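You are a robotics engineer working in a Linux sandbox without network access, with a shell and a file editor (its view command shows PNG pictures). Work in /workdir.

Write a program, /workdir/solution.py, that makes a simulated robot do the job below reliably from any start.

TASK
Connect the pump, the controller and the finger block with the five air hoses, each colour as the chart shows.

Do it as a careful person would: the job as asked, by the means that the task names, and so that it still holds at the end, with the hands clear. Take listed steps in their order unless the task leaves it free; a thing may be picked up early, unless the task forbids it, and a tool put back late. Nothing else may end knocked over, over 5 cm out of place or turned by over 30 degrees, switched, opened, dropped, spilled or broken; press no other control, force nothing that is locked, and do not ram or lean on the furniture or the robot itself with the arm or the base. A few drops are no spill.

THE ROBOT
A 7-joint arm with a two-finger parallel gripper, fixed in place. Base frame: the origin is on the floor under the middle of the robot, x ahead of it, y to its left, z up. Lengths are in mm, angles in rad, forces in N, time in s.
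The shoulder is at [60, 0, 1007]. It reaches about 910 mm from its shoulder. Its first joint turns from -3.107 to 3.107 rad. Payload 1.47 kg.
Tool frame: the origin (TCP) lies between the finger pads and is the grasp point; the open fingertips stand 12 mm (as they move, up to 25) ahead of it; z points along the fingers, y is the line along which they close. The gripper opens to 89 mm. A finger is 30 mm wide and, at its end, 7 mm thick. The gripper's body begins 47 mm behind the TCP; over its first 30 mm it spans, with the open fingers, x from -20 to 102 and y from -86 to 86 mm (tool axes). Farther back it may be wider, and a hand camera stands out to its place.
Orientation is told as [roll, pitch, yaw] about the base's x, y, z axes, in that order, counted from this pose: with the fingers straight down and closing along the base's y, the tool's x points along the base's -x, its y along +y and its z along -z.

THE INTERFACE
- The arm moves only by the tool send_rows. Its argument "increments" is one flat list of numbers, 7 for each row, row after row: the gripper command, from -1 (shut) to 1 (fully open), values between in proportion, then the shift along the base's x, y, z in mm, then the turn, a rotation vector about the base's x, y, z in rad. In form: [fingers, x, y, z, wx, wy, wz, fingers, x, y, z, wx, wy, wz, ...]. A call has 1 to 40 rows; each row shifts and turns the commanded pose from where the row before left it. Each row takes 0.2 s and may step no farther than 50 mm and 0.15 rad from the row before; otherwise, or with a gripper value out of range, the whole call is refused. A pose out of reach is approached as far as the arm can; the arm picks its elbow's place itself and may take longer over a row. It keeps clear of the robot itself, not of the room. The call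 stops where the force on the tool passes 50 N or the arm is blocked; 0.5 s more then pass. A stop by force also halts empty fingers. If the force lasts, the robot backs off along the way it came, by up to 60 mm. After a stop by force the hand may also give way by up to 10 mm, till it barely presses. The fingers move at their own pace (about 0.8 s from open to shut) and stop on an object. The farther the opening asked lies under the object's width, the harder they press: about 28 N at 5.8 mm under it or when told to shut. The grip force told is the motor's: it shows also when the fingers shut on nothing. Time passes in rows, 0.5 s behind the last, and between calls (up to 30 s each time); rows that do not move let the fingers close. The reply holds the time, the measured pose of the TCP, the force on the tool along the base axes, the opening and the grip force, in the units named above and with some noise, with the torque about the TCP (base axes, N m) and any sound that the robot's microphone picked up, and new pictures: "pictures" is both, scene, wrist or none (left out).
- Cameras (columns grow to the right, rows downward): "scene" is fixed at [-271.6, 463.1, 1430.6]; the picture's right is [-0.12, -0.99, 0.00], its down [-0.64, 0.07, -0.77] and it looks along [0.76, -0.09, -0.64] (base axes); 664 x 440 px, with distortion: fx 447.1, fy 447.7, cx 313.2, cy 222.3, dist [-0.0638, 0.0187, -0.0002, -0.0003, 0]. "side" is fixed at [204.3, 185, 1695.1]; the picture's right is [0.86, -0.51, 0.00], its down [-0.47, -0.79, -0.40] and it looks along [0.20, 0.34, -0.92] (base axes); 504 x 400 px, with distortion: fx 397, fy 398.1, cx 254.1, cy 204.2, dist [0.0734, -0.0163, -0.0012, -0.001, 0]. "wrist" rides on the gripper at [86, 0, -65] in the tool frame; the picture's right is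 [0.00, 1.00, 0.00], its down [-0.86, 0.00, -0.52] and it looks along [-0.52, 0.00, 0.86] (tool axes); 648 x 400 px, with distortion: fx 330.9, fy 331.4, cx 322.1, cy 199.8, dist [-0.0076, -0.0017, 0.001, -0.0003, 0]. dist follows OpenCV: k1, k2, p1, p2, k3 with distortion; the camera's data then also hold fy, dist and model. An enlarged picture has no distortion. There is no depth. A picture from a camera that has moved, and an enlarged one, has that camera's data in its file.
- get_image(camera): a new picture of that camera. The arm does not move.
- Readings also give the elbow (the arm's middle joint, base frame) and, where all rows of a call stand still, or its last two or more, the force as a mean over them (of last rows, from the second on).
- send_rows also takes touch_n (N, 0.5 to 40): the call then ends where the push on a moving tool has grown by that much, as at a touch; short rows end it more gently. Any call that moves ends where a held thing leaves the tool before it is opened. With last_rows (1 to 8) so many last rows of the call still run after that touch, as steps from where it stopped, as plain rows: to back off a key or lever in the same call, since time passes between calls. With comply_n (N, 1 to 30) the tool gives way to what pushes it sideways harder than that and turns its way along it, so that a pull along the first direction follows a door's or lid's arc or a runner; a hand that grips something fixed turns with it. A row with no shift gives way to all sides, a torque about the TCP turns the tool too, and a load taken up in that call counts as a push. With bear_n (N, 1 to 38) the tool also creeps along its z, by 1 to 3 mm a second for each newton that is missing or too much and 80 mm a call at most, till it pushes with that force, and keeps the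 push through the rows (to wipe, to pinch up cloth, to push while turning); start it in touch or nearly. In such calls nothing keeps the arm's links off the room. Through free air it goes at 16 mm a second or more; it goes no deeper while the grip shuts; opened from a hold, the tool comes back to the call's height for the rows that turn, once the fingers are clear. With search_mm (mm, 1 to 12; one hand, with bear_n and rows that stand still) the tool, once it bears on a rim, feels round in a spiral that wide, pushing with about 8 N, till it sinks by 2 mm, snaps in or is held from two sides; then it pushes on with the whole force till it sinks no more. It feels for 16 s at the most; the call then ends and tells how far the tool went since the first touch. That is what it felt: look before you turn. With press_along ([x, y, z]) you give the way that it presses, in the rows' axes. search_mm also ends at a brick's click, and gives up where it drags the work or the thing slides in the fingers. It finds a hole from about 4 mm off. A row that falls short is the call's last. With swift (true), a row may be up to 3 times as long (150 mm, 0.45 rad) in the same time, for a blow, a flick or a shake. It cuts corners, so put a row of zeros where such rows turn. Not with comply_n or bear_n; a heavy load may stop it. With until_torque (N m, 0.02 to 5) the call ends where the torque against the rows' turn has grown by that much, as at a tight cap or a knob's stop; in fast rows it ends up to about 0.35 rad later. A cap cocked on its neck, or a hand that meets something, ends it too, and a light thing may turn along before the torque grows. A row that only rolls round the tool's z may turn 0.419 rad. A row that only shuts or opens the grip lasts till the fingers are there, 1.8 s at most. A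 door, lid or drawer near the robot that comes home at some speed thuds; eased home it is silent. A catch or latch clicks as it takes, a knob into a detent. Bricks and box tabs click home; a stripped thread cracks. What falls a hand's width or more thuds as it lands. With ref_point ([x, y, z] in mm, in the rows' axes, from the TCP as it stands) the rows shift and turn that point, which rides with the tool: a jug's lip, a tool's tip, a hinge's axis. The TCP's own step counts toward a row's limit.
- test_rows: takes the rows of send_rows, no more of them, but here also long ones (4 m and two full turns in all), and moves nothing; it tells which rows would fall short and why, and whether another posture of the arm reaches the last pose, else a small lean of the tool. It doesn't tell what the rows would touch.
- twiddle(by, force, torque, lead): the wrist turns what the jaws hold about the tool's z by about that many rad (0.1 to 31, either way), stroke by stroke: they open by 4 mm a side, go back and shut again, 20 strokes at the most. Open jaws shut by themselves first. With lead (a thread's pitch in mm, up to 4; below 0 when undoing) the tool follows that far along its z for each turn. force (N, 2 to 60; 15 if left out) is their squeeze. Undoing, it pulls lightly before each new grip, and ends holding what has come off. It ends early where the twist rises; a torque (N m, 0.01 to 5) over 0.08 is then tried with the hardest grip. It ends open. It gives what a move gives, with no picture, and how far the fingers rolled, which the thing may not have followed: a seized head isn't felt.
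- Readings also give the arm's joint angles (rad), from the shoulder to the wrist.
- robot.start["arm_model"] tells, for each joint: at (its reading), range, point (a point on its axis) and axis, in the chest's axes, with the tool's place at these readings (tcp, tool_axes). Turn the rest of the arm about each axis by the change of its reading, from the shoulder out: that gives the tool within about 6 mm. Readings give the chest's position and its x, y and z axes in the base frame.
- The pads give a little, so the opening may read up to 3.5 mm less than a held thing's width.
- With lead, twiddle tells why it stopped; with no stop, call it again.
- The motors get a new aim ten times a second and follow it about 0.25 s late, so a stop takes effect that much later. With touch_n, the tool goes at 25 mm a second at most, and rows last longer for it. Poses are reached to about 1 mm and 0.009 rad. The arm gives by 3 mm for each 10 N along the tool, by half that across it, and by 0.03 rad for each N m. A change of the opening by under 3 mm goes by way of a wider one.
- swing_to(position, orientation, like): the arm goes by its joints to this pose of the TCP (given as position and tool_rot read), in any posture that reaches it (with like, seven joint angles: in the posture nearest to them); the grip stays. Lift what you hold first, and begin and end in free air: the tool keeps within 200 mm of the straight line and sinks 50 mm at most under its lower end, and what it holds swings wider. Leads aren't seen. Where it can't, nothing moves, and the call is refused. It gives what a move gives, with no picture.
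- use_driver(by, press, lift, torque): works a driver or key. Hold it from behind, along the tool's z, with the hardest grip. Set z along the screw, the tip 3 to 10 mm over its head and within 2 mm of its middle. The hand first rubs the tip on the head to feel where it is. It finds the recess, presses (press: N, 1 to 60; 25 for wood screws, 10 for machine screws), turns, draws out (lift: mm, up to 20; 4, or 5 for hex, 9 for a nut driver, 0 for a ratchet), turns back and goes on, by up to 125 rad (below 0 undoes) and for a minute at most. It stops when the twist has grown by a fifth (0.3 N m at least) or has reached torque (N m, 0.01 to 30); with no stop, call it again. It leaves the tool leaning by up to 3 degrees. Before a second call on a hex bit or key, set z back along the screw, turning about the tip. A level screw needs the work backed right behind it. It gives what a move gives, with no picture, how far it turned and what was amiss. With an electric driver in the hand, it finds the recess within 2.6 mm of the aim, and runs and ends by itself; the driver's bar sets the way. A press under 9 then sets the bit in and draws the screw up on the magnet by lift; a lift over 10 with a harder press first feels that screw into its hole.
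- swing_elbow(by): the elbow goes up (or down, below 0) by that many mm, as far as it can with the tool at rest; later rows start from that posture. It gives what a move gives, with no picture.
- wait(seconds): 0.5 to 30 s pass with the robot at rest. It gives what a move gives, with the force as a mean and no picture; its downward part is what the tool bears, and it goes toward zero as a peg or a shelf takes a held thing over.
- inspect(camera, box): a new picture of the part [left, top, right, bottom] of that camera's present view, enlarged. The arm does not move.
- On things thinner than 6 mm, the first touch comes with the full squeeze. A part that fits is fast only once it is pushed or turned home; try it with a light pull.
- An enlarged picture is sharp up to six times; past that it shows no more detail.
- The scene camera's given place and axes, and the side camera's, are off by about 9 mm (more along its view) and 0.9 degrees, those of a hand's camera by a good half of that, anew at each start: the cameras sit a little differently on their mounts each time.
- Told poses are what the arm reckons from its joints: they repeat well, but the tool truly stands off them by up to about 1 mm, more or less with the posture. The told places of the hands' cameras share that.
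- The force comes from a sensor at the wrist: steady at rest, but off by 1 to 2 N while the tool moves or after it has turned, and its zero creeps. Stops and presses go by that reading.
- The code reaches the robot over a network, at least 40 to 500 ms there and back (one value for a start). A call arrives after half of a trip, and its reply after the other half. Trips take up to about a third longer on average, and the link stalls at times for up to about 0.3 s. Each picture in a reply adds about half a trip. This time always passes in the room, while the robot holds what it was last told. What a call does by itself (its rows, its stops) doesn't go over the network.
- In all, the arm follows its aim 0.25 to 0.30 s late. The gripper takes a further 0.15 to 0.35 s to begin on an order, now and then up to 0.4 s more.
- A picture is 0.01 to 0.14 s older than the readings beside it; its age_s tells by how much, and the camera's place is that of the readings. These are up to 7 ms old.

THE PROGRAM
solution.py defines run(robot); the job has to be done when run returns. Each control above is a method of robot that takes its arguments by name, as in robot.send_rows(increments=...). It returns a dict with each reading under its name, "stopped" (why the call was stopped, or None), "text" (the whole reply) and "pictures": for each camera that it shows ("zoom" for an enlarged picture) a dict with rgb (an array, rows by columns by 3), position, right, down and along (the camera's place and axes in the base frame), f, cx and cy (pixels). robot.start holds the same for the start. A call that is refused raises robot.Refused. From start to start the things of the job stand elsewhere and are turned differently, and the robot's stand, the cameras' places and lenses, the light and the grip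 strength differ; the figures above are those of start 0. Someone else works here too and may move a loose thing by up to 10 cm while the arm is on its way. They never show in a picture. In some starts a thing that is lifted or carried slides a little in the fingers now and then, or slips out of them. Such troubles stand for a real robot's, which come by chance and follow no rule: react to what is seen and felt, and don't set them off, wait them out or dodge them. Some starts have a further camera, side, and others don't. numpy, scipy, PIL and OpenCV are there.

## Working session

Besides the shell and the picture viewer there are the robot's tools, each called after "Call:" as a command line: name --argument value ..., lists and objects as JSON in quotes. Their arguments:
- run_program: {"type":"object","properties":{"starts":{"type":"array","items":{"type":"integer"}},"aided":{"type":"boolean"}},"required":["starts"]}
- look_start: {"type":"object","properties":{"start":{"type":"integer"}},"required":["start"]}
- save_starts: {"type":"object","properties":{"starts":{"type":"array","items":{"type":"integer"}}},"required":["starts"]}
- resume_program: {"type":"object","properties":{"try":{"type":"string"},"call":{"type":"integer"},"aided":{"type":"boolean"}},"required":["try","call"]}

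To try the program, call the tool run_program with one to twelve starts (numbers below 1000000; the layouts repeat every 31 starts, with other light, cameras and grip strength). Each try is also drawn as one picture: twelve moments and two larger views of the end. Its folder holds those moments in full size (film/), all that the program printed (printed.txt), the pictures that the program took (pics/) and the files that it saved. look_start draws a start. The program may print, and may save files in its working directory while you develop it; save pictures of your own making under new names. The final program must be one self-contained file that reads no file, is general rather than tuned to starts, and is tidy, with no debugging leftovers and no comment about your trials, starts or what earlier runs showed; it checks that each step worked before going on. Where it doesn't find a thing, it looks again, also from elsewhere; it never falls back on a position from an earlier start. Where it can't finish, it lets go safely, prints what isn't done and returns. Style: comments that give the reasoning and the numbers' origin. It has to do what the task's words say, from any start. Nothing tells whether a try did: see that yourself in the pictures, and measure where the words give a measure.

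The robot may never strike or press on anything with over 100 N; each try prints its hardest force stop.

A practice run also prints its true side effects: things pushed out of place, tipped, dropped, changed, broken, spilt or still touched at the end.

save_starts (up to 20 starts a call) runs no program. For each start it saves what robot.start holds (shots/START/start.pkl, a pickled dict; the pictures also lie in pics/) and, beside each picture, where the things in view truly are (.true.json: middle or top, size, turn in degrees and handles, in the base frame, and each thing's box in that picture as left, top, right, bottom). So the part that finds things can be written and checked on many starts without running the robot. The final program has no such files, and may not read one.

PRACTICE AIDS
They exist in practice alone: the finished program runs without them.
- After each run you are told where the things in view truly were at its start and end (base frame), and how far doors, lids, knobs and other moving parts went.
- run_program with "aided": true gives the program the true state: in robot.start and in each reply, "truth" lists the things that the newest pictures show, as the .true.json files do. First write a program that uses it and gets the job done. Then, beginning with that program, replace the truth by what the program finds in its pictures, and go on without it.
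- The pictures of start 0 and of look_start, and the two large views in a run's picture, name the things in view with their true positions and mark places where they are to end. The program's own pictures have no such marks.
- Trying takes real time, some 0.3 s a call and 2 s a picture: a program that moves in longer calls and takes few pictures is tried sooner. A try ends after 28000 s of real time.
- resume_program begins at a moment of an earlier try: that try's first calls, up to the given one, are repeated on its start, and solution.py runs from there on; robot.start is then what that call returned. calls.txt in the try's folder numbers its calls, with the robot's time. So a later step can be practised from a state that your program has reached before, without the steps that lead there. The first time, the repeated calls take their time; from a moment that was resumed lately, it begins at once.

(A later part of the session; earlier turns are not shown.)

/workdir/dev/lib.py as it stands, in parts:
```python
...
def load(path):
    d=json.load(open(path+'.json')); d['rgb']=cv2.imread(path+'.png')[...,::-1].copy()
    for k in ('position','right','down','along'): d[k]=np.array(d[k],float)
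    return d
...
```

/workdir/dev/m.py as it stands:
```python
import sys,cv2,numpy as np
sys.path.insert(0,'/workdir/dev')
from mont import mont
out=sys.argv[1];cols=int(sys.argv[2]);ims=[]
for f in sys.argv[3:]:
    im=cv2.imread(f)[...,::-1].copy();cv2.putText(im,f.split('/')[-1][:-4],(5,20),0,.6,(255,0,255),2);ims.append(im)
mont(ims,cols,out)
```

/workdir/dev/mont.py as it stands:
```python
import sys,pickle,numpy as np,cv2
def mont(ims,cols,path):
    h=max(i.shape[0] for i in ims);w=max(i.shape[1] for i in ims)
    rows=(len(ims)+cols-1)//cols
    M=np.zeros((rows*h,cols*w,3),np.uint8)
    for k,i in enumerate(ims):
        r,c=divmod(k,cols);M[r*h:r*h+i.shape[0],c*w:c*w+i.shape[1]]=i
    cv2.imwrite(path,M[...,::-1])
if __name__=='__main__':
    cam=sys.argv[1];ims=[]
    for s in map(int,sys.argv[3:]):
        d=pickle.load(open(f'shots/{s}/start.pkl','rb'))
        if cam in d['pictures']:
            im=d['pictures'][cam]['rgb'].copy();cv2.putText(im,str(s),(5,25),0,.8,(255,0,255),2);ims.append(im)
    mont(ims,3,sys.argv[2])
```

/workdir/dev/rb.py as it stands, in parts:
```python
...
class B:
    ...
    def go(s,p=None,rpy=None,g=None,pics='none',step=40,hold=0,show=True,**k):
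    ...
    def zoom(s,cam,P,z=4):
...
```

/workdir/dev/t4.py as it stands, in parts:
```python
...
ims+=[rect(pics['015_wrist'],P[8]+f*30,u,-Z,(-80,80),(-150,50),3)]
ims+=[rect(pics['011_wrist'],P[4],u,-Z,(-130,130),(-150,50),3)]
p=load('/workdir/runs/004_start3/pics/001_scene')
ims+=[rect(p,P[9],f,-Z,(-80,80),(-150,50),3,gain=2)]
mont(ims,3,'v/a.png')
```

View /workdir/dev/v/a.png

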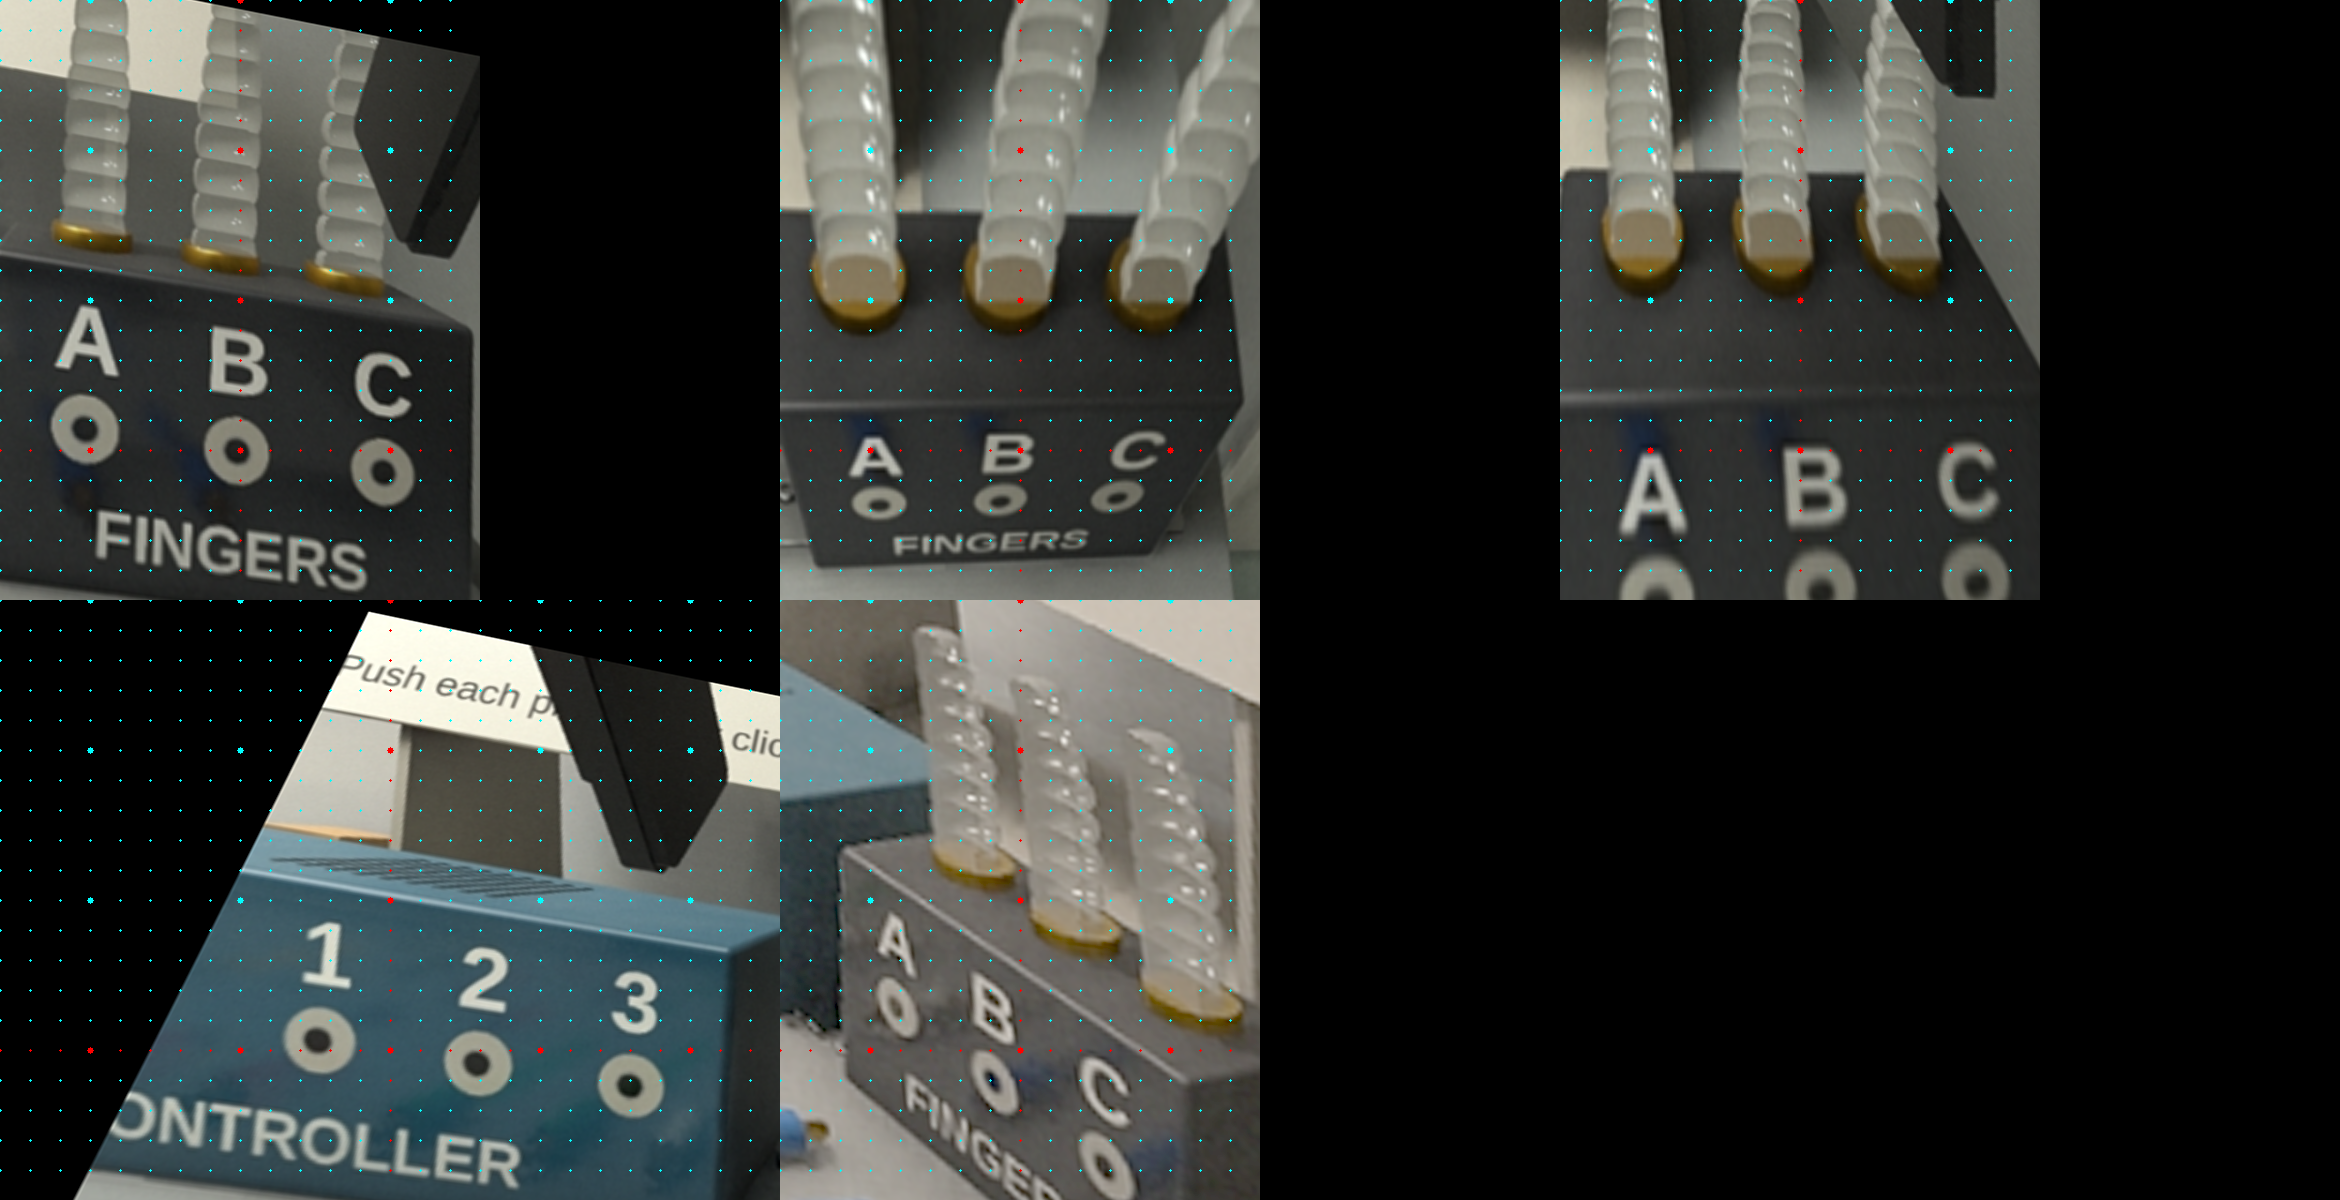

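```bash
cd /workdir/dev; sed -i "s/    if n=='007_wrist'.*/    if n=='007_wrist': r=r[:1]\n    if n=='013_wrist': r=r[r[:,1]>160]/; s/^ims=\[rect(pics\['011_wrist'\],P\[8\].*/ims=[rect(pics['011_wrist'],P[8],u,-Z,(-80,80),(-150,50),2.5)]/; s/,3)\]/,2.5)]/; s/(-130,130)/(-80,80)/; s/3,gain/2.5,gain/; s/mont(ims,3/mont(ims,5/" t4.py; python3 t4.py
```

```text
011_wrist [[589.0, 180.0], [525.0, 180.0], [461.0, 180.0], [324.0, 181.0], [260.0, 181.0], [197.0, 182.0]]
013_wrist [[593.0, 180.0], [529.0, 180.0], [464.0, 180.0], [326.0, 181.0], [271.0, 143.0], [262.0, 181.0], [199.0, 181.0]]
014_wrist [[517.0, 153.0], [437.0, 166.0], [368.0, 178.0], [251.0, 197.0], [207.0, 204.0], [168.0, 211.0]]
015_wrist [[632.0, 162.0], [584.0, 163.0], [526.0, 164.0], [477.0, 164.0], [428.0, 165.0], [324.0, 167.0], [275.0, 168.0], [227.0, 168.0]]
007_wrist [[309.0, 353.0], [302.0, 326.0]]
[[-84862.07  -4937.4     785.  ]
 [-88381.23  44531.66    785.  ]
 [   351.46    530.59    785.  ]
 [   381.61    501.35    785.  ]
 [   417.22    467.03    784.69]
 [   447.42    437.72    784.96]
 [   477.59    408.02    785.24]
 [   541.55    344.8     786.  ]
 [   571.25    315.46    786.33]
 [   600.84    286.25    786.65]] [-7.37 -1.91  2.08] [-0.27  0.98 -0.49] 0.3226566903815557
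[49594.08 99043.35    42.      49.46    42.09    42.33    89.93    41.75    41.58] [ 94.07 -26.38 -44.13 -43.93 -44.15 -44.55 -44.66 -44.66 -44.62]
```

View /workdir/dev/v/a.png

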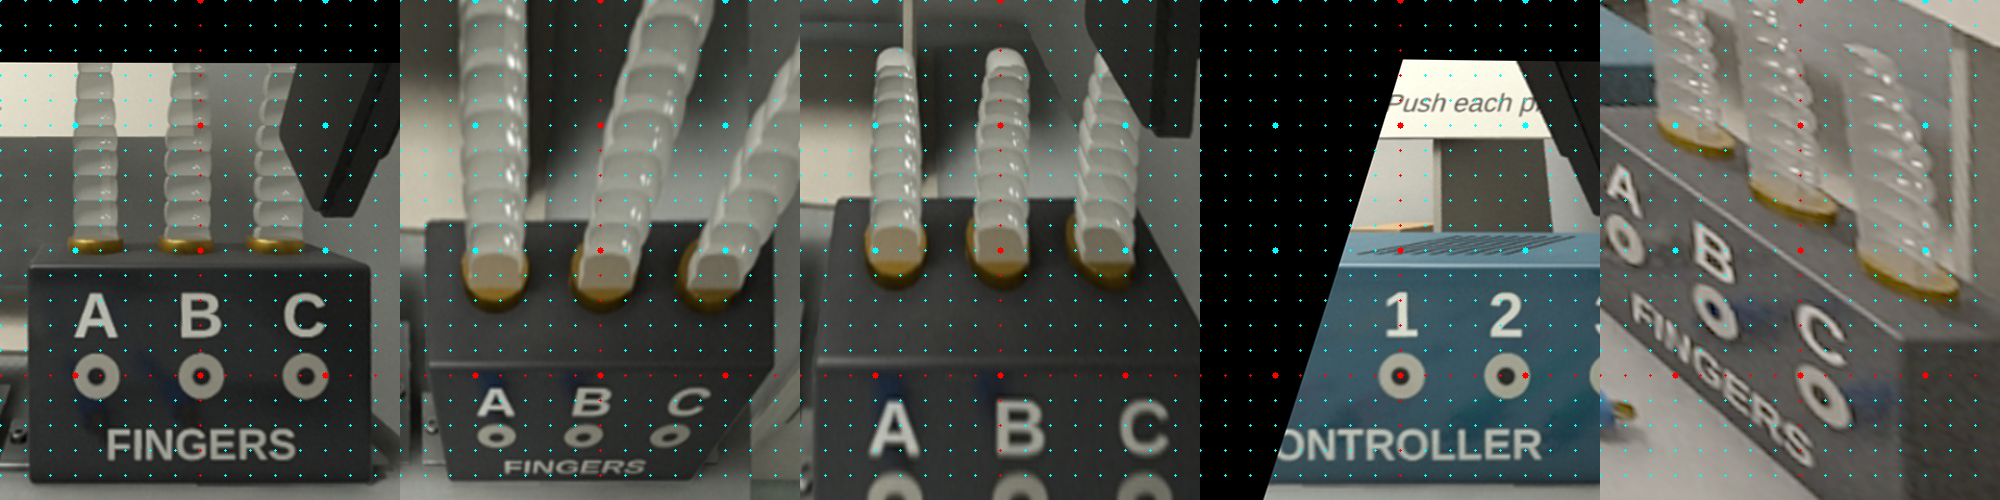

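```bash
cd /workdir; cat > solution.py <<'E'
import sys; sys.path.insert(0,'/workdir/dev')
from rb import *
def F(y): return np.array([np.cos(y),np.sin(y),0])
def G(w): return w/44.4-1
def run(robot):
    b=B(robot); th=-.24
    c=np.array([421,489,746.5]); y=np.radians(49); tip=c+22.5*F(y)
    P=tip-33.5*F(y)+Z*21.8
    b.go(P+Z*150,[0,th,y],g=G(26))
    b.go(P+Z*30,hold=2,pics='wrist')
    b.go(P+Z*6,hold=2,pics='wrist')
    r=b.go(P-Z*4,step=1,touch_n=3,pics='wrist'); print(r['text'])
    b.go(hold=2)
    b.go(b.p+Z*1,hold=2)
    b.go(g=-1,hold=3,pics='wrist')
    b.zoom('wrist',tip,3)
    b.go(b.p+Z*38,step=10,hold=2,pics='both')
    port=np.array([511.8,511.3,784.5]); y=np.radians(45)
    Q=port-33.5*F(y)+Z*21.8
    b.go(Q-20*F(y),[0,th,y],step=15,hold=2,pics='wrist')
    b.zoom('wrist',port,3)
    b.go(Q-4*F(y),[0,th,y],step=5,hold=2,pics='wrist')
    b.zoom('wrist',port,4)
    b.zoom('scene',port,6)
    for k in range(-2,19):
        r=b.go(Q+k*F(y),hold=2)
        if np.dot(r['force'],F(y))<-25: break
    b.zoom('wrist',port,4)
    b.zoom('scene',port,6)
    for j in range(k-1,k-12,-1):
        r=b.go(Q+j*F(y),hold=2)
        if np.dot(r['force'],F(y))>5: break
    b.go(Q+(j+1.5)*F(y),hold=2)
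    b.go(g=G(22),hold=3,pics='wrist')
    b.go(b.p+Z*40-F(y)*10,step=10,hold=2,pics='both')
    b.go(b.p+Z*100-F(y)*60,[0,0,y],hold=2,pics='both')
E
```

```text
(no output)
```

Call:
run_program --starts '[0]' --aided true

```text
start 0: the program ran to its end; ended at 75 s after 49 calls; force stops 0; side effects: none; picture: runs/005_start0/film.png
truly, at the start (base frame, mm): red air hose middle [232.0, 496.0, 743.0]; red hose plug middle [334.0, 585.0, 746.0], turned -56.0 degrees; red hose plug middle [360.0, 549.0, 746.0], turned -59.0 degrees; yellow air hose middle [121.0, 537.0, 745.0]; yellow hose plug middle [218.0, 628.0, 747.0], turned 136.0 degrees; yellow hose plug middle [247.0, 584.0, 746.0], turned 108.0 degrees; blue air hose middle [485.0, 294.0, 743.0]; blue hose plug middle [569.0, 403.0, 746.0], turned -47.0 degrees; blue hose plug middle [600.0, 369.0, 746.0], turned -47.0 degrees; green air hose middle [349.0, 372.0, 743.0]; green hose plug middle [421.0, 489.0, 746.0], turned -41.0 degrees; green hose plug middle [456.0, 458.0, 746.0], turned -41.0 degrees; white air hose middle [408.0, 337.0, 743.0]; white hose plug middle [490.0, 448.0, 746.0], turned -46.0 degrees; white hose plug middle [522.0, 415.0, 746.0], turned -46.0 degrees
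truly, at the end (base frame, mm): red air hose middle [232.0, 496.0, 743.0]; red hose plug middle [334.0, 585.0, 746.0], turned -56.0 degrees; red hose plug middle [360.0, 549.0, 746.0], turned -59.0 degrees; yellow air hose middle [121.0, 537.0, 745.0]; yellow hose plug middle [218.0, 628.0, 747.0], turned 136.0 degrees; yellow hose plug middle [247.0, 584.0, 746.0], turned 108.0 degrees; blue air hose middle [485.0, 294.0, 743.0]; blue hose plug middle [569.0, 403.0, 746.0], turned -47.0 degrees; blue hose plug middle [600.0, 369.0, 746.0], turned -47.0 degrees; green air hose middle [401.0, 412.0, 753.0]; green hose plug middle [505.0, 504.0, 785.0], turned -45.0 degrees; green hose plug middle [503.0, 486.0, 747.0], turned -41.0 degrees; white air hose middle [408.0, 337.0, 743.0]; white hose plug middle [490.0, 448.0, 746.0], turned -46.0 degrees; white hose plug middle [522.0, 415.0, 746.0], turned -46.0 degrees; hose chart middle [665.0, 636.0, 956.0], turned -48.0 degrees
0.26, 0.627, -2.908] {'mean force': [-6.39, -9.97, 1.84]} 2.3s
[499.4 498.9 806.3] -> [498.2, 496.2, 805.6] [-0.004, -0.232, 0.782] F [-3.6, -7.1, 0.6] T [-0.18, 0.04, -0.08] w 12.7 28.0 None [0.672, 0.698, 0.215, 1.618, -0.262, 0.62, -2.906] {'mean force': [-4.11, -7.39, 0.73]} 2.3s
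[498.7 498.2 806.3] -> [498.2, 496.2, 805.6] [-0.003, -0.234, 0.784] F [-2.4, -5.2, -0.3] T [-0.14, 0.01, -0.06] w 12.7 28.4 None [0.67, 0.696, 0.215, 1.621, -0.262, 0.616, -2.906] {'mean force': [-2.52, -5.28, -0.16]} 2.3s
[498.  497.5 806.3] -> [498.1, 496.1, 805.5] [-0.003, -0.237, 0.784] F [-0.3, -2.8, -1.7] T [-0.07, -0.08, -0.06] w 12.7 27.8 None [0.67, 0.695, 0.215, 1.625, -0.262, 0.609, -2.906] {'mean force': [-0.14, -2.64, -1.62]} 1.7s
[497.3 496.8 806.3] -> [498.1, 496.1, 805.5] [-0.003, -0.237, 0.784] F [-0.1, -2.8, -1.5] T [-0.07, -0.03, -0.06] w 12.7 27.1 None [0.67, 0.695, 0.215, 1.627, -0.262, 0.609, -2.906] {'mean force': [-0.17, -2.68, -1.53]} 2.0s
[496.6 496.1 806.3] -> [498.0, 496.0, 805.6] [-0.003, -0.241, 0.782] F [2.1, -0.2, -2.9] T [-0.07, -0.09, -0.07] w 12.7 28.0 None [0.67, 0.691, 0.215, 1.632, -0.264, 0.602, -2.904] {'mean force': [2.17, -0.3, -3.06]} 3.0s
[495.9 495.4 806.3] -> [498.0, 495.9, 805.8] [-0.002, -0.244, 0.784] F [3.1, 1.1, -3.6] T [0.0, -0.09, -0.06] w 12.7 27.7 None [0.668, 0.689, 0.215, 1.635, -0.264, 0.599, -2.904] {'mean force': [3.02, 1.27, -3.68]} 2.1s
[495.2 494.7 806.3] -> [497.8, 495.5, 806.4] [-0.002, -0.249, 0.784] F [4.6, 2.6, -3.3] T [0.03, -0.14, -0.06] w 12.7 28.2 None [0.668, 0.684, 0.215, 1.642, -0.265, 0.59, -2.902] {'mean force': [4.73, 2.52, -3.56]} 1.9s
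[496.2 495.7 806.3] -> [497.9, 495.5, 806.5] [-0.002, -0.246, 0.784] F [2.6, 0.5, -2.6] T [0.01, -0.09, -0.05] w 12.7 28.5 None [0.668, 0.688, 0.216, 1.639, -0.265, 0.597, -2.904] {'mean force': [2.69, 0.49, -2.56]} 1.5s
[496.2 495.7 806.3] -> [496.6, 495.6, 806.2] [0.005, -0.241, 0.782] F [-0.1, 0.3, -0.4] T [-0.03, -0.02, -0.01] w 21.6 0.0 None [0.661, 0.688, 0.223, 1.637, -0.258, 0.6, -2.909] {'mean force': [0.59, 0.1, -0.84]} 4.2s
[489.2 488.7 846.3] -> [489.4, 488.3, 846.4] [0.005, -0.241, 0.782] F [-0.2, 0.2, -0.5] T [-0.02, -0.05, -0.01] w 21.6 0.0 None [0.668, 0.586, 0.216, 1.677, -0.209, 0.658, -2.939] {'mean force': [-0.14, 0.17, -0.4]} 3.3s
[446.7 446.2 946.3] -> [447.7, 446.5, 946.2] [-0.002, -0.002, 0.784] F [-0.1, 0.4, -0.2] T [-0.06, 0.0, 0.01] w 21.6 0.0 None [0.632, 0.44, 0.281, 1.536, -0.129, 1.182, -2.988] {'mean force': [-0.73, -0.03, 0.15]} 2.6s
```

```bash
cd /workdir/runs/005_start0; grep -v '^[a-z]' printed.txt | sed -E 's/\[-?[0-9.]+, -?[0-9.]+, -?[0-9.]+, -?[0-9.]+, [^]]*\]//; s/ F \[[^]]*\]//' | cut -c1-260 | head -34; cd pics; python3 /workdir/dev/m.py /workdir/dev/v/a.png 4 $(ls *.png | grep -v 000_| head -16)
```

```text
[413.8 480.7 918.3] -> [413.7, 479.9, 919.2] [0.002, -0.241, 0.859] T [0.11, -0.1, 0.0] w 26.0 0.1 None  {} 2.9s
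[413.8 480.7 798.3] -> [414.3, 480.3, 798.6] [0.002, -0.239, 0.857] T [0.06, -0.03, 0.0] w 26.0 0.0 None  {'mean force': [-0.06, -0.5, 0.02]} 3.2s
[413.8 480.7 774.3] -> [414.1, 480.4, 775.0] [0.002, -0.239, 0.857] T [0.12, -0.02, 0.02] w 26.0 0.1 None  {'mean force': [-0.18, -0.65, 0.27]} 2.1s
[413.8 480.7 764.3] -> [413.7, 480.7, 766.4] [0.002, -0.239, 0.857] T [0.03, -0.05, 0.0] w 26.0 0.2 stopped in row 11: the force on the tool changed by as much as was asked; the commanded pose now lies on the row's line, as far along as the tool got  {'stopped
[413.7 480.7 766.4] -> [413.8, 480.7, 766.4] [0.002, -0.239, 0.857] T [0.04, -0.04, 0.0] w 26.0 0.1 None  {'mean force': [-0.3, -0.26, 0.19]} 1.4s
[413.7 480.7 767.4] -> [414.8, 480.7, 767.6] [0.002, -0.239, 0.857] T [0.03, -0.05, 0.0] w 26.0 0.1 None  {'mean force': [-0.17, -0.04, 0.07]} 1.0s
[413.7 480.7 767.4] -> [414.7, 480.7, 767.5] [0.002, -0.239, 0.857] T [0.0, -0.02, -0.01] w 12.7 27.9 None  {'mean force': [-0.29, -0.04, 0.03]} 4.3s
[413.7 480.7 805.4] -> [414.3, 480.5, 805.4] [0.002, -0.239, 0.857] T [0.01, -0.03, -0.01] w 12.7 27.6 None  {'mean force': [-0.33, 0.02, -0.18]} 5.8s
[474.  473.5 806.3] -> [474.8, 473.6, 806.7] [-0.005, -0.243, 0.787] T [-0.02, -0.04, -0.02] w 12.7 28.4 None  {'mean force': [-0.25, 0.02, -0.18]} 6.7s
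[485.3 484.8 806.3] -> [485.8, 484.3, 806.3] [-0.005, -0.243, 0.787] T [-0.01, -0.05, -0.01] w 12.7 28.3 None  {'mean force': [-0.36, 0.12, -0.35]} 4.7s
[486.7 486.2 806.3] -> [487.1, 485.8, 806.3] [-0.005, -0.243, 0.787] T [0.02, -0.02, -0.01] w 12.7 27.7 None  {'mean force': [-0.36, 0.03, -0.27]} 2.8s
[487.4 486.9 806.3] -> [488.4, 486.7, 806.2] [-0.005, -0.243, 0.787] T [-0.01, -0.05, -0.02] w 12.7 27.7 None  {'mean force': [-0.25, 0.18, -0.32]} 2.5s
[488.1 487.6 806.3] -> [488.4, 486.7, 806.3] [-0.005, -0.243, 0.787] T [-0.02, -0.03, -0.02] w 12.7 27.9 None  {'mean force': [-0.32, 0.21, -0.28]} 1.5s
[488.8 488.3 806.3] -> [489.4, 487.8, 806.4] [-0.005, -0.243, 0.787] T [-0.04, 0.01, -0.01] w 12.7 27.8 None  {'mean force': [-0.19, 0.16, -0.01]} 2.7s
[489.5 489.  806.3] -> [489.6, 488.6, 806.1] [-0.005, -0.243, 0.787] T [-0.02, 0.0, -0.01] w 12.7 27.7 None  {'mean force': [-0.16, 0.18, -0.09]} 1.8s
[490.2 489.7 806.3] -> [490.9, 489.0, 805.8] [-0.005, -0.241, 0.785] T [-0.09, -0.05, -0.07] w 12.7 28.1 None  {'mean force': [-0.02, -1.24, -0.13]} 1.8s
[490.9 490.4 806.3] -> [491.6, 489.6, 806.0] [-0.007, -0.241, 0.785] T [-0.08, -0.05, -0.08] w 12.7 27.7 None  {'mean force': [-0.13, -2.69, -0.17]} 2.0s
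[491.6 491.1 806.3] -> [492.0, 489.9, 806.0] [-0.007, -0.241, 0.785] T [-0.07, -0.04, -0.08] w 12.7 27.8 None  {'mean force': [-0.46, -3.24, -0.19]} 2.8s
[492.4 491.9 806.3] -> [493.0, 490.7, 806.0] [-0.007, -0.239, 0.785] T [-0.04, -0.02, -0.07] w 12.7 28.4 None  {'mean force': [-1.62, -4.26, 0.24]} 2.4s
[493.1 492.6 806.3] -> [493.6, 491.5, 805.7] [-0.007, -0.239, 0.785] T [-0.11, -0.07, -0.09] w 12.7 27.6 None  {'mean force': [-1.62, -4.06, 0.21]} 2.4s
[493.8 493.3 806.3] -> [493.6, 491.5, 805.7] [-0.007, -0.239, 0.785] T [-0.09, -0.05, -0.08] w 12.7 27.5 None  {'mean force': [-1.57, -4.02, 0.18]} 1.7s
[494.5 494.  806.3] -> [494.0, 491.8, 805.7] [-0.007, -0.237, 0.785] T [-0.12, -0.04, -0.09] w 12.7 27.5 None  {'mean force': [-2.72, -5.1, 0.72]} 2.9s
[495.2 494.7 806.3] -> [494.3, 492.3, 806.1] [-0.007, -0.235, 0.785] T [-0.12, -0.04, -0.1] w 12.7 27.7 None  {'mean force': [-3.49, -6.69, 1.32]} 2.2s
[495.9 495.4 806.3] -> [494.6, 492.7, 806.1] [-0.005, -0.236, 0.782] T [-0.12, -0.03, -0.1] w 12.7 28.1 None  {'mean force': [-4.35, -7.53, 1.76]} 2.4s
[496.6 496.1 806.3] -> [495.0, 492.8, 805.6] [-0.003, -0.234, 0.784] T [-0.16, -0.01, -0.09] w 12.7 27.1 None  {'mean force': [-5.14, -7.8, 1.86]} 2.2s
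[497.3 496.8 806.3] -> [495.3, 493.1, 805.7] [-0.006, -0.23, 0.782] T [-0.2, 0.03, -0.1] w 12.7 28.3 None  {'mean force': [-5.69, -8.86, 1.56]} 2.3s
[498.  497.5 806.3] -> [496.5, 494.5, 805.8] [-0.003, -0.232, 0.784] T [-0.16, -0.01, -0.08] w 12.7 28.1 None  {'mean force': [-4.68, -6.79, 0.61]} 2.8s
[498.7 498.2 806.3] -> [497.3, 495.4, 805.7] [-0.003, -0.234, 0.782] T [-0.13, 0.03, -0.08] w 12.7 28.1 None  {'mean force': [-3.98, -7.46, 1.01], 'heard': 'snap'} 2.4s
[499.4 498.9 806.3] -> [497.9, 495.9, 805.7] [-0.003, -0.234, 0.784] T [-0.13, 0.04, -0.06] w 12.7 27.9 None  {'mean force': [-4.33, -7.2, 0.87]} 2.5s
[500.1 499.6 806.3] -> [498.2, 496.2, 805.7] [-0.005, -0.23, 0.782] T [-0.17, 0.07, -0.07] w 12.7 28.5 None  {'mean force': [-5.5, -9.39, 1.71]} 3.0s
[500.8 500.3 806.3] -> [498.3, 496.3, 805.7] [-0.004, -0.229, 0.784] T [-0.2, 0.1, -0.05] w 12.7 27.9 None  {'mean force': [-7.24, -10.54, 2.25]} 1.5s
[500.1 499.6 806.3] -> [498.2, 496.3, 805.7] [-0.004, -0.229, 0.784] T [-0.21, 0.08, -0.07] w 12.7 27.7 None  {'mean force': [-6.39, -9.97, 1.84]} 2.3s
[499.4 498.9 806.3] -> [498.2, 496.2, 805.6] [-0.004, -0.232, 0.782] T [-0.18, 0.04, -0.08] w 12.7 28.0 None  {'mean force': [-4.11, -7.39, 0.73]} 2.3s
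[498.7 498.2 806.3] -> [498.2, 496.2, 805.6] [-0.003, -0.234, 0.784] T [-0.14, 0.01, -0.06] w 12.7 28.4 None  {'mean force': [-2.52, -5.28, -0.16]} 2.3s
```

View /workdir/dev/v/a.png

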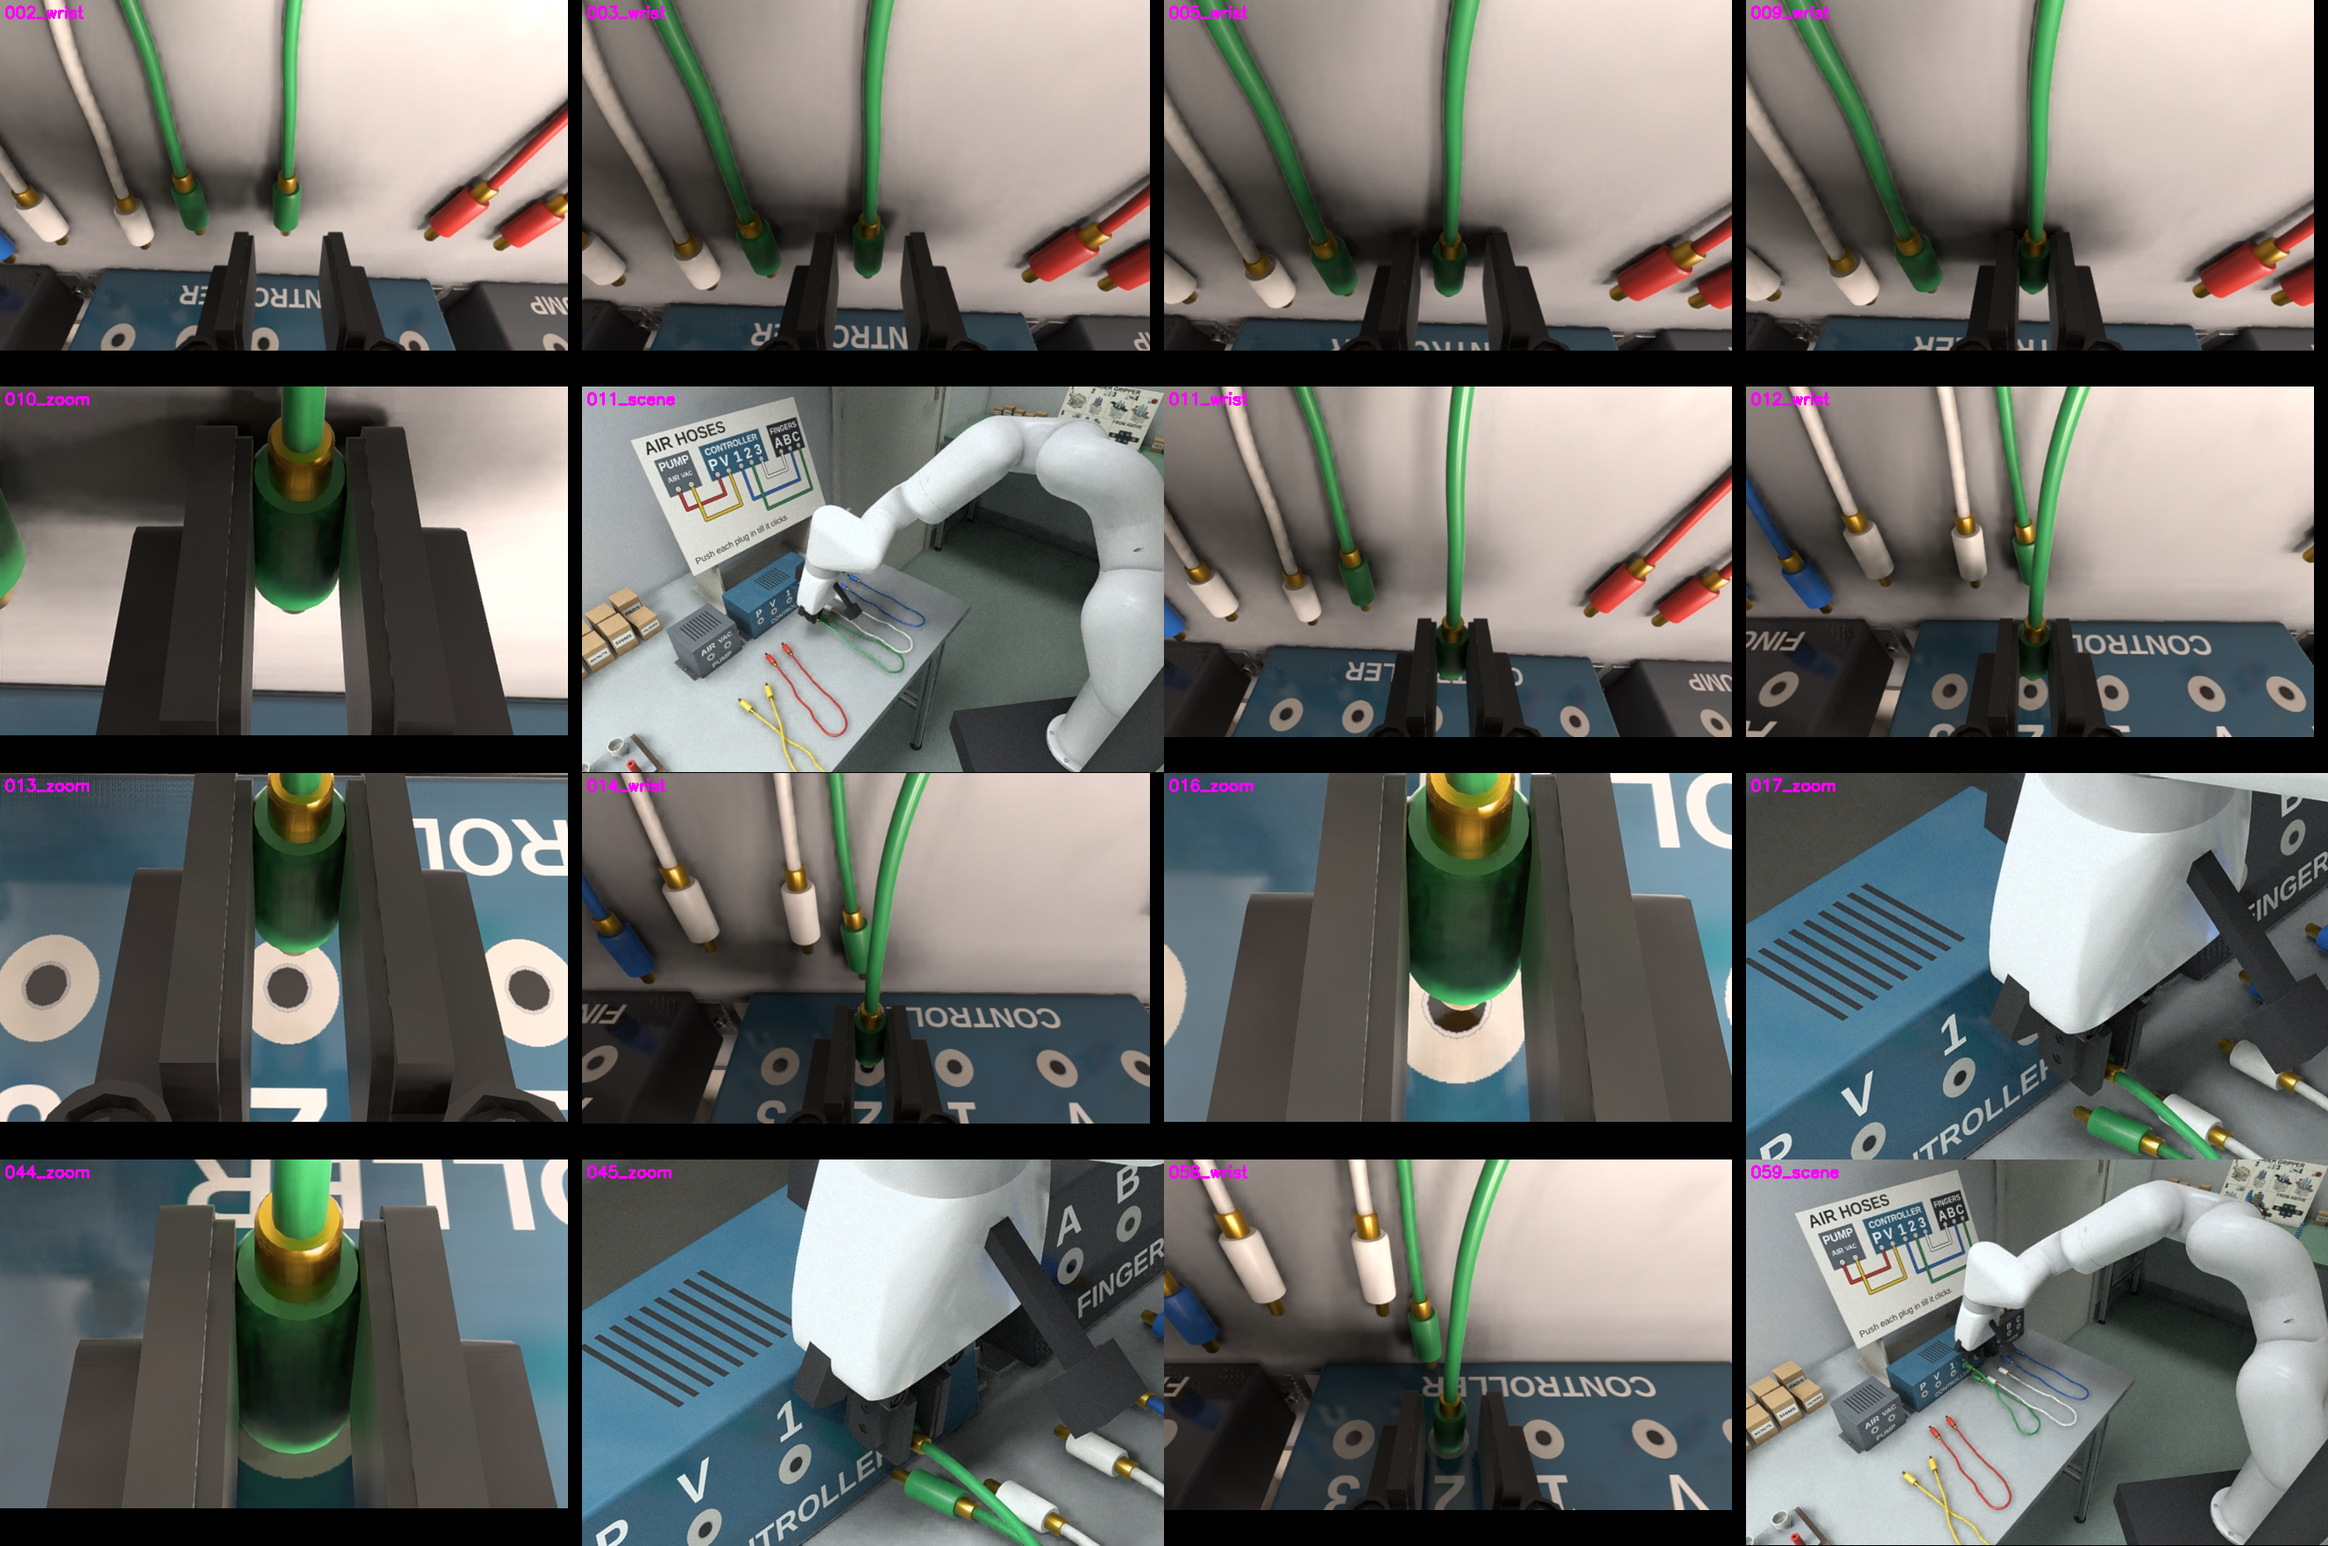

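```bash
cd /workdir; cat > solution.py <<'E'
import sys; sys.path.insert(0,'/workdir/dev')
from rb import *
def F(y): return np.array([np.cos(y),np.sin(y),0])
def G(w): return w/44.4-1
def run(robot):
    b=B(robot); th=-.24; b.g=-1
    y=np.radians(45); f=F(y); u=F(y-np.pi/2)
    Q=np.array([490.9,488.9,805.7]); O=np.array([513.8,512.8,740])-273*u
    def show(r,tag):
        print(tag,[(t['name'][0],int((t['centre']-O)@u),int((t['centre']-O)@f),t['centre'][2]-740,t['yaw']+45,t['tilt']) for t in r['truth'] if 'plug' in t['name'] and t['name'][0] in 'gw'])
    for du,dz in [(2,0),(3,0),(-4,0),(0,2),(0,3),(0,-3),(0,-4)]:
        P=Q+du*u+dz*Z
        b.go(P-4*f,[0,th,y],step=5,show=False)
        r=b.go(P+6*f,step=2,touch_n=6,hold=0,show=False)
        d=np.array(r['position'])-Q; Fo=np.array(r['force'])
        print((du,dz),'at',np.round([d@f,d@u,d[2]],1),'F',np.round([Fo@f,Fo@u,Fo[2]],1),r['stopped'] and 'stop',r.get('heard'))
        b.go(P-4*f,[0,th,y],step=5,show=False)
    for du,df,dy,dz in [(0,-40,0,0),(-60,-40,0,0),(-120,-40,0,0),(0,-40,0,0),(60,-40,0,0),(120,-40,0,0),(0,-40,0,0),(0,-40,-.5,0),(0,-40,0,0),(0,-10,0,0),(0,-40,0,60),(0,-40,0,120)]:
        r=b.go(Q+du*u+df*f+dz*Z,[0,th,y+dy],step=20,pics='scene',show=False); show(r,(du,df,dy,dz))
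E
```

```text
(no output)
```

Call:
resume_program --try "runs/005_start0" --call 10 --aided true

```text
start 0: the program ran to its end; ended at 73 s after 33 calls; force stops 0; side effects: green hose a is still touched; picture: runs/006_start0/film.png
truly, at the start (base frame, mm): red air hose middle [232.0, 496.0, 743.0]; red hose plug middle [334.0, 585.0, 746.0], turned -56.0 degrees; red hose plug middle [360.0, 549.0, 746.0], turned -59.0 degrees; yellow air hose middle [121.0, 537.0, 745.0]; yellow hose plug middle [218.0, 628.0, 747.0], turned 136.0 degrees; yellow hose plug middle [247.0, 584.0, 746.0], turned 108.0 degrees; blue air hose middle [485.0, 294.0, 743.0]; blue hose plug middle [569.0, 403.0, 746.0], turned -47.0 degrees; blue hose plug middle [600.0, 369.0, 746.0], turned -47.0 degrees; green air hose middle [349.0, 372.0, 743.0]; green hose plug middle [421.0, 489.0, 746.0], turned -41.0 degrees; green hose plug middle [456.0, 458.0, 746.0], turned -41.0 degrees; white air hose middle [408.0, 337.0, 743.0]; white hose plug middle [490.0, 448.0, 746.0], turned -46.0 degrees; white hose plug middle [522.0, 415.0, 746.0], turned -46.0 degrees
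truly, at the end (base frame, mm): red air hose middle [232.0, 496.0, 743.0]; red hose plug middle [334.0, 585.0, 746.0], turned -56.0 degrees; red hose plug middle [360.0, 549.0, 746.0], turned -59.0 degrees; yellow air hose middle [121.0, 537.0, 745.0]; yellow hose plug middle [218.0, 628.0, 747.0], turned 136.0 degrees; yellow hose plug middle [247.0, 584.0, 746.0], turned 108.0 degrees; blue air hose middle [485.0, 294.0, 743.0]; blue hose plug middle [569.0, 403.0, 746.0], turned -47.0 degrees; blue hose plug middle [600.0, 369.0, 746.0], turned -47.0 degrees; green air hose middle [391.0, 385.0, 798.0]; green hose plug middle [468.0, 468.0, 905.0], turned -45.0 degrees; green hose plug middle [496.0, 476.0, 746.0], turned -36.0 degrees; white air hose middle [414.0, 333.0, 743.0]; white hose plug middle [492.0, 449.0, 746.0], turned -39.0 degrees; white hose plug middle [522.0, 415.0, 746.0], turned -46.0 degrees; hose chart middle [665.0, 636.0, 956.0], turned -48.0 degrees
(2, 0) at [-0.9  1.8 -1.5] F [-0.8 -0.   0. ] stop None
(3, 0) at [-0.7  2.7  0. ] F [-0.6 -0.1  0.1] stop None
(-4, 0) at [-0.6 -3.9  0.2] F [-0.7 -0.1 -0.6] stop None
(0, 2) at [-0.9 -0.1  2.1] F [-1.4 -0.   0.5] stop None
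(0, 3) at [-0.4  0.1  2.7] F [-0.9  0.1 -0.4] stop None
(0, -3) at [ 3.7  0.6 -2.3] F [ 0.5 -0.2 -0.8] stop None
(0, -4) at [ 3.5  0.1 -3.4] F [ 2.1  0.6 -1.3] stop None
(0, -40, 0, 0) [('g', 273, -63, 45.0, -1.0, 97), ('g', 281, -47, 7.0, 0.0, 90), ('w', 301, -62, 6.0, -1.0, 90), ('w', 347, -63, 6.0, -1.0, 90)]
(-60, -40, 0, 0) [('g', 213, -63, 45.0, -1.0, 97), ('g', 281, -49, 7.0, 0.0, 90), ('w', 301, -62, 6.0, -1.0, 90), ('w', 347, -63, 6.0, -1.0, 90)]
(-120, -40, 0, 0) [('g', 152, -63, 45.0, -1.0, 97), ('g', 281, -49, 7.0, -7.0, 90), ('w', 301, -62, 6.0, -1.0, 90), ('w', 347, -63, 6.0, -1.0, 90)]
(0, -40, 0, 0) [('g', 272, -64, 45.0, -1.0, 97), ('g', 278, -59, 7.0, -5.0, 90), ('w', 301, -62, 6.0, -1.0, 90), ('w', 347, -63, 6.0, -1.0, 90)]
(60, -40, 0, 0) [('g', 330, -64, 45.0, 0.0, 97), ('g', 278, -59, 7.0, 5.0, 90), ('w', 301, -62, 7.0, 1.0, 90), ('w', 347, -63, 6.0, -1.0, 90)]
(120, -40, 0, 0) [('g', 391, -63, 44.0, 0.0, 97), ('g', 286, -58, 7.0, 4.0, 90), ('w', 301, -61, 7.0, 4.0, 90), ('w', 347, -63, 6.0, -1.0, 90)]
(0, -40, 0, 0) [('g', 273, -63, 45.0, 0.0, 97), ('g', 277, -58, 7.0, 8.0, 90), ('w', 302, -60, 7.0, 7.0, 90), ('w', 347, -63, 6.0, -1.0, 90)]
(0, -40, -0.5, 0) [('g', 277, -64, 45.0, -29.0, 97), ('g', 278, -57, 7.0, 9.0, 90), ('w', 302, -60, 7.0, 7.0, 90), ('w', 347, -63, 6.0, -1.0, 90)]
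(0, -40, 0, 0) [('g', 273, -63, 45.0, 0.0, 97), ('g', 278, -59, 7.0, 7.0, 90), ('w', 302, -60, 7.0, 7.0, 90), ('w', 347, -63, 6.0, -1.0, 90)]
(0, -10, 0, 0) [('g', 273, -33, 45.0, -1.0, 97), ('g', 280, -46, 7.0, 11.0, 90), ('w', 302, -60, 7.0, 7.0, 90), ('w', 347, -63, 6.0, -1.0, 90)]
(0, -40, 0, 60) [('g', 273, -64, 105.0, -1.0, 97), ('g', 282, -45, 7.0, 8.0, 90), ('w', 302, -60, 7.0, 7.0, 90), ('w', 347, -63, 6.0, -1.0, 90)]
(0, -40, 0, 120) [('g', 272, -64, 165.0, -1.0, 97), ('g', 286, -38, 6.0, 9.0, 90), ('w', 302, -60, 6.0, 6.0, 90), ('w', 347, -63, 6.0, -1.0, 90)]
```

```bash
cd /workdir; cat > dev/lay.py <<'E'
from lib import *
from mont import mont
np.set_printoptions(precision=1,suppress=True,linewidth=170)
COL={'r':(230,40,40),'y':(220,200,0),'g':(0,170,60),'b':(40,90,255),'w':(255,255,255)}
def plugs(s):
    P={}
    for f in glob.glob(f'/workdir/shots/{s}/pics/*.true.json'):
        for t in json.load(open(f))['things']:
            if 'plug' in t['name']: P[(t['name'],tuple(t['centre']))]=t
    return list(P.values())
def ang(t):
    return np.radians(t['yaw']+90) if t['yaw']<20 else np.radians(t['yaw']-90)
if __name__=='__main__':
  ims=[]
  for s in range(31):
    P=plugs(s); C=np.array([t['centre'] for t in P]); m=C.mean(0)
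    u=np.linalg.svd(C[:,:2]-m[:2])[2][0]; u=u if u[1]<0 else -u; f=np.array([-u[1],u[0]])
    im=np.full((130,620,3),90,np.uint8)
    D=np.linalg.norm(C[:,None]-C,axis=2)+np.eye(10)*999
    dl=[]
    for t in P:
        a=ang(t); d=np.array([np.cos(a),np.sin(a)]); c=np.array(t['centre'][:2])
        T=lambda x:(int(310+(x-m[:2])@u),int(55-(x-m[:2])@f))
        cv2.line(im,T(c-d*22),T(c-d*70),COL[t['name'][0]],4); cv2.line(im,T(c-d*8),T(c+d*6),COL[t['name'][0]],12); cv2.line(im,T(c+d*12),T(c+d*21),(150,100,0),5)
        dl.append(np.degrees(a-np.arctan2(c[1],c[0]-60)))
    cv2.putText(im,str(s),(2,20),0,.7,(255,0,255),2); im[-2:]=0; im[:,-2:]=0; ims.append(im)
    print(s,'dir %.0f'%np.degrees(np.arctan2(f[1],f[0])),'nn',np.sort(D.min(1))[:6].round(),'delta %.0f %.0f'%(min(dl),max(dl)),'tilt',[t['tilt'] for t in P if t['tilt']!=90])
  mont(ims,3,'/workdir/dev/v/a.png')
E
cd dev; python3 lay.py
```

```text
0 dir 56 nn [35. 35. 44. 44. 46. 46.] delta -54 9 tilt [95]
1 dir 52 nn [35. 35. 46. 46. 46. 46.] delta -56 9 tilt [95]
2 dir 51 nn [45. 45. 45. 45. 46. 46.] delta -31 35 tilt []
3 dir 48 nn [37. 37. 45. 46. 46. 46.] delta -25 4 tilt []
4 dir 56 nn [20. 20. 24. 24. 25. 25.] delta -40 52 tilt [88, 91]
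5 dir 49 nn [42. 42. 44. 44. 44. 44.] delta -28 7 tilt [87]
6 dir 39 nn [45. 45. 46. 46. 46. 46.] delta -30 31 tilt []
7 dir 50 nn [36. 36. 42. 42. 46. 46.] delta -26 48 tilt [95]
8 dir 51 nn [39. 39. 43. 43. 46. 46.] delta -33 36 tilt [96]
9 dir 41 nn [45. 45. 45. 45. 46. 46.] delta -54 -4 tilt []
10 dir 53 nn [35. 35. 41. 41. 43. 43.] delta -26 26 tilt [88]
11 dir 39 nn [43. 43. 45. 45. 46. 46.] delta -56 47 tilt []
12 dir 41 nn [31. 31. 34. 34. 45. 47.] delta -55 48 tilt [88, 87]
13 dir 42 nn [46. 46. 46. 46. 47. 47.] delta -20 10 tilt []
14 dir 42 nn [35. 35. 45. 46. 46. 46.] delta -50 19 tilt [87]
15 dir 40 nn [46. 46. 46. 46. 46. 46.] delta -48 7 tilt []
16 dir 37 nn [39. 39. 46. 46. 46. 46.] delta -22 18 tilt []
17 dir 53 nn [25. 25. 40. 40. 42. 42.] delta -169 12 tilt [91]
18 dir 45 nn [17. 17. 46. 46. 46. 46.] delta -18 17 tilt []
19 dir 43 nn [45. 45. 46. 46. 46. 46.] delta -41 12 tilt []
20 dir 42 nn [45. 45. 46. 46. 46. 46.] delta -53 40 tilt []
21 dir -2 nn [34. 34. 46. 46. 46. 46.] delta -6 56 tilt [92, 88]
22 dir -2 nn [45. 45. 46. 46. 46. 46.] delta -41 33 tilt []
23 dir 51 nn [44. 44. 46. 46. 46. 46.] delta -42 12 tilt [88]
24 dir 53 nn [39. 39. 45. 45. 45. 45.] delta -31 13 tilt []
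25 dir 48 nn [45. 45. 46. 46. 46. 46.] delta -52 -2 tilt []
26 dir 48 nn [28. 28. 42. 42. 45. 45.] delta -55 17 tilt [92, 87, 87]
27 dir 46 nn [21. 21. 36. 36. 46. 46.] delta -28 20 tilt [87]
28 dir 54 nn [45. 45. 46. 46. 46. 46.] delta -60 34 tilt [91, 86, 88]
29 dir 53 nn [39. 39. 46. 46. 46. 52.] delta -58 3 tilt [87, 86, 86]
30 dir 41 nn [45. 45. 46. 46. 46. 46.] delta -56 47 tilt []
```

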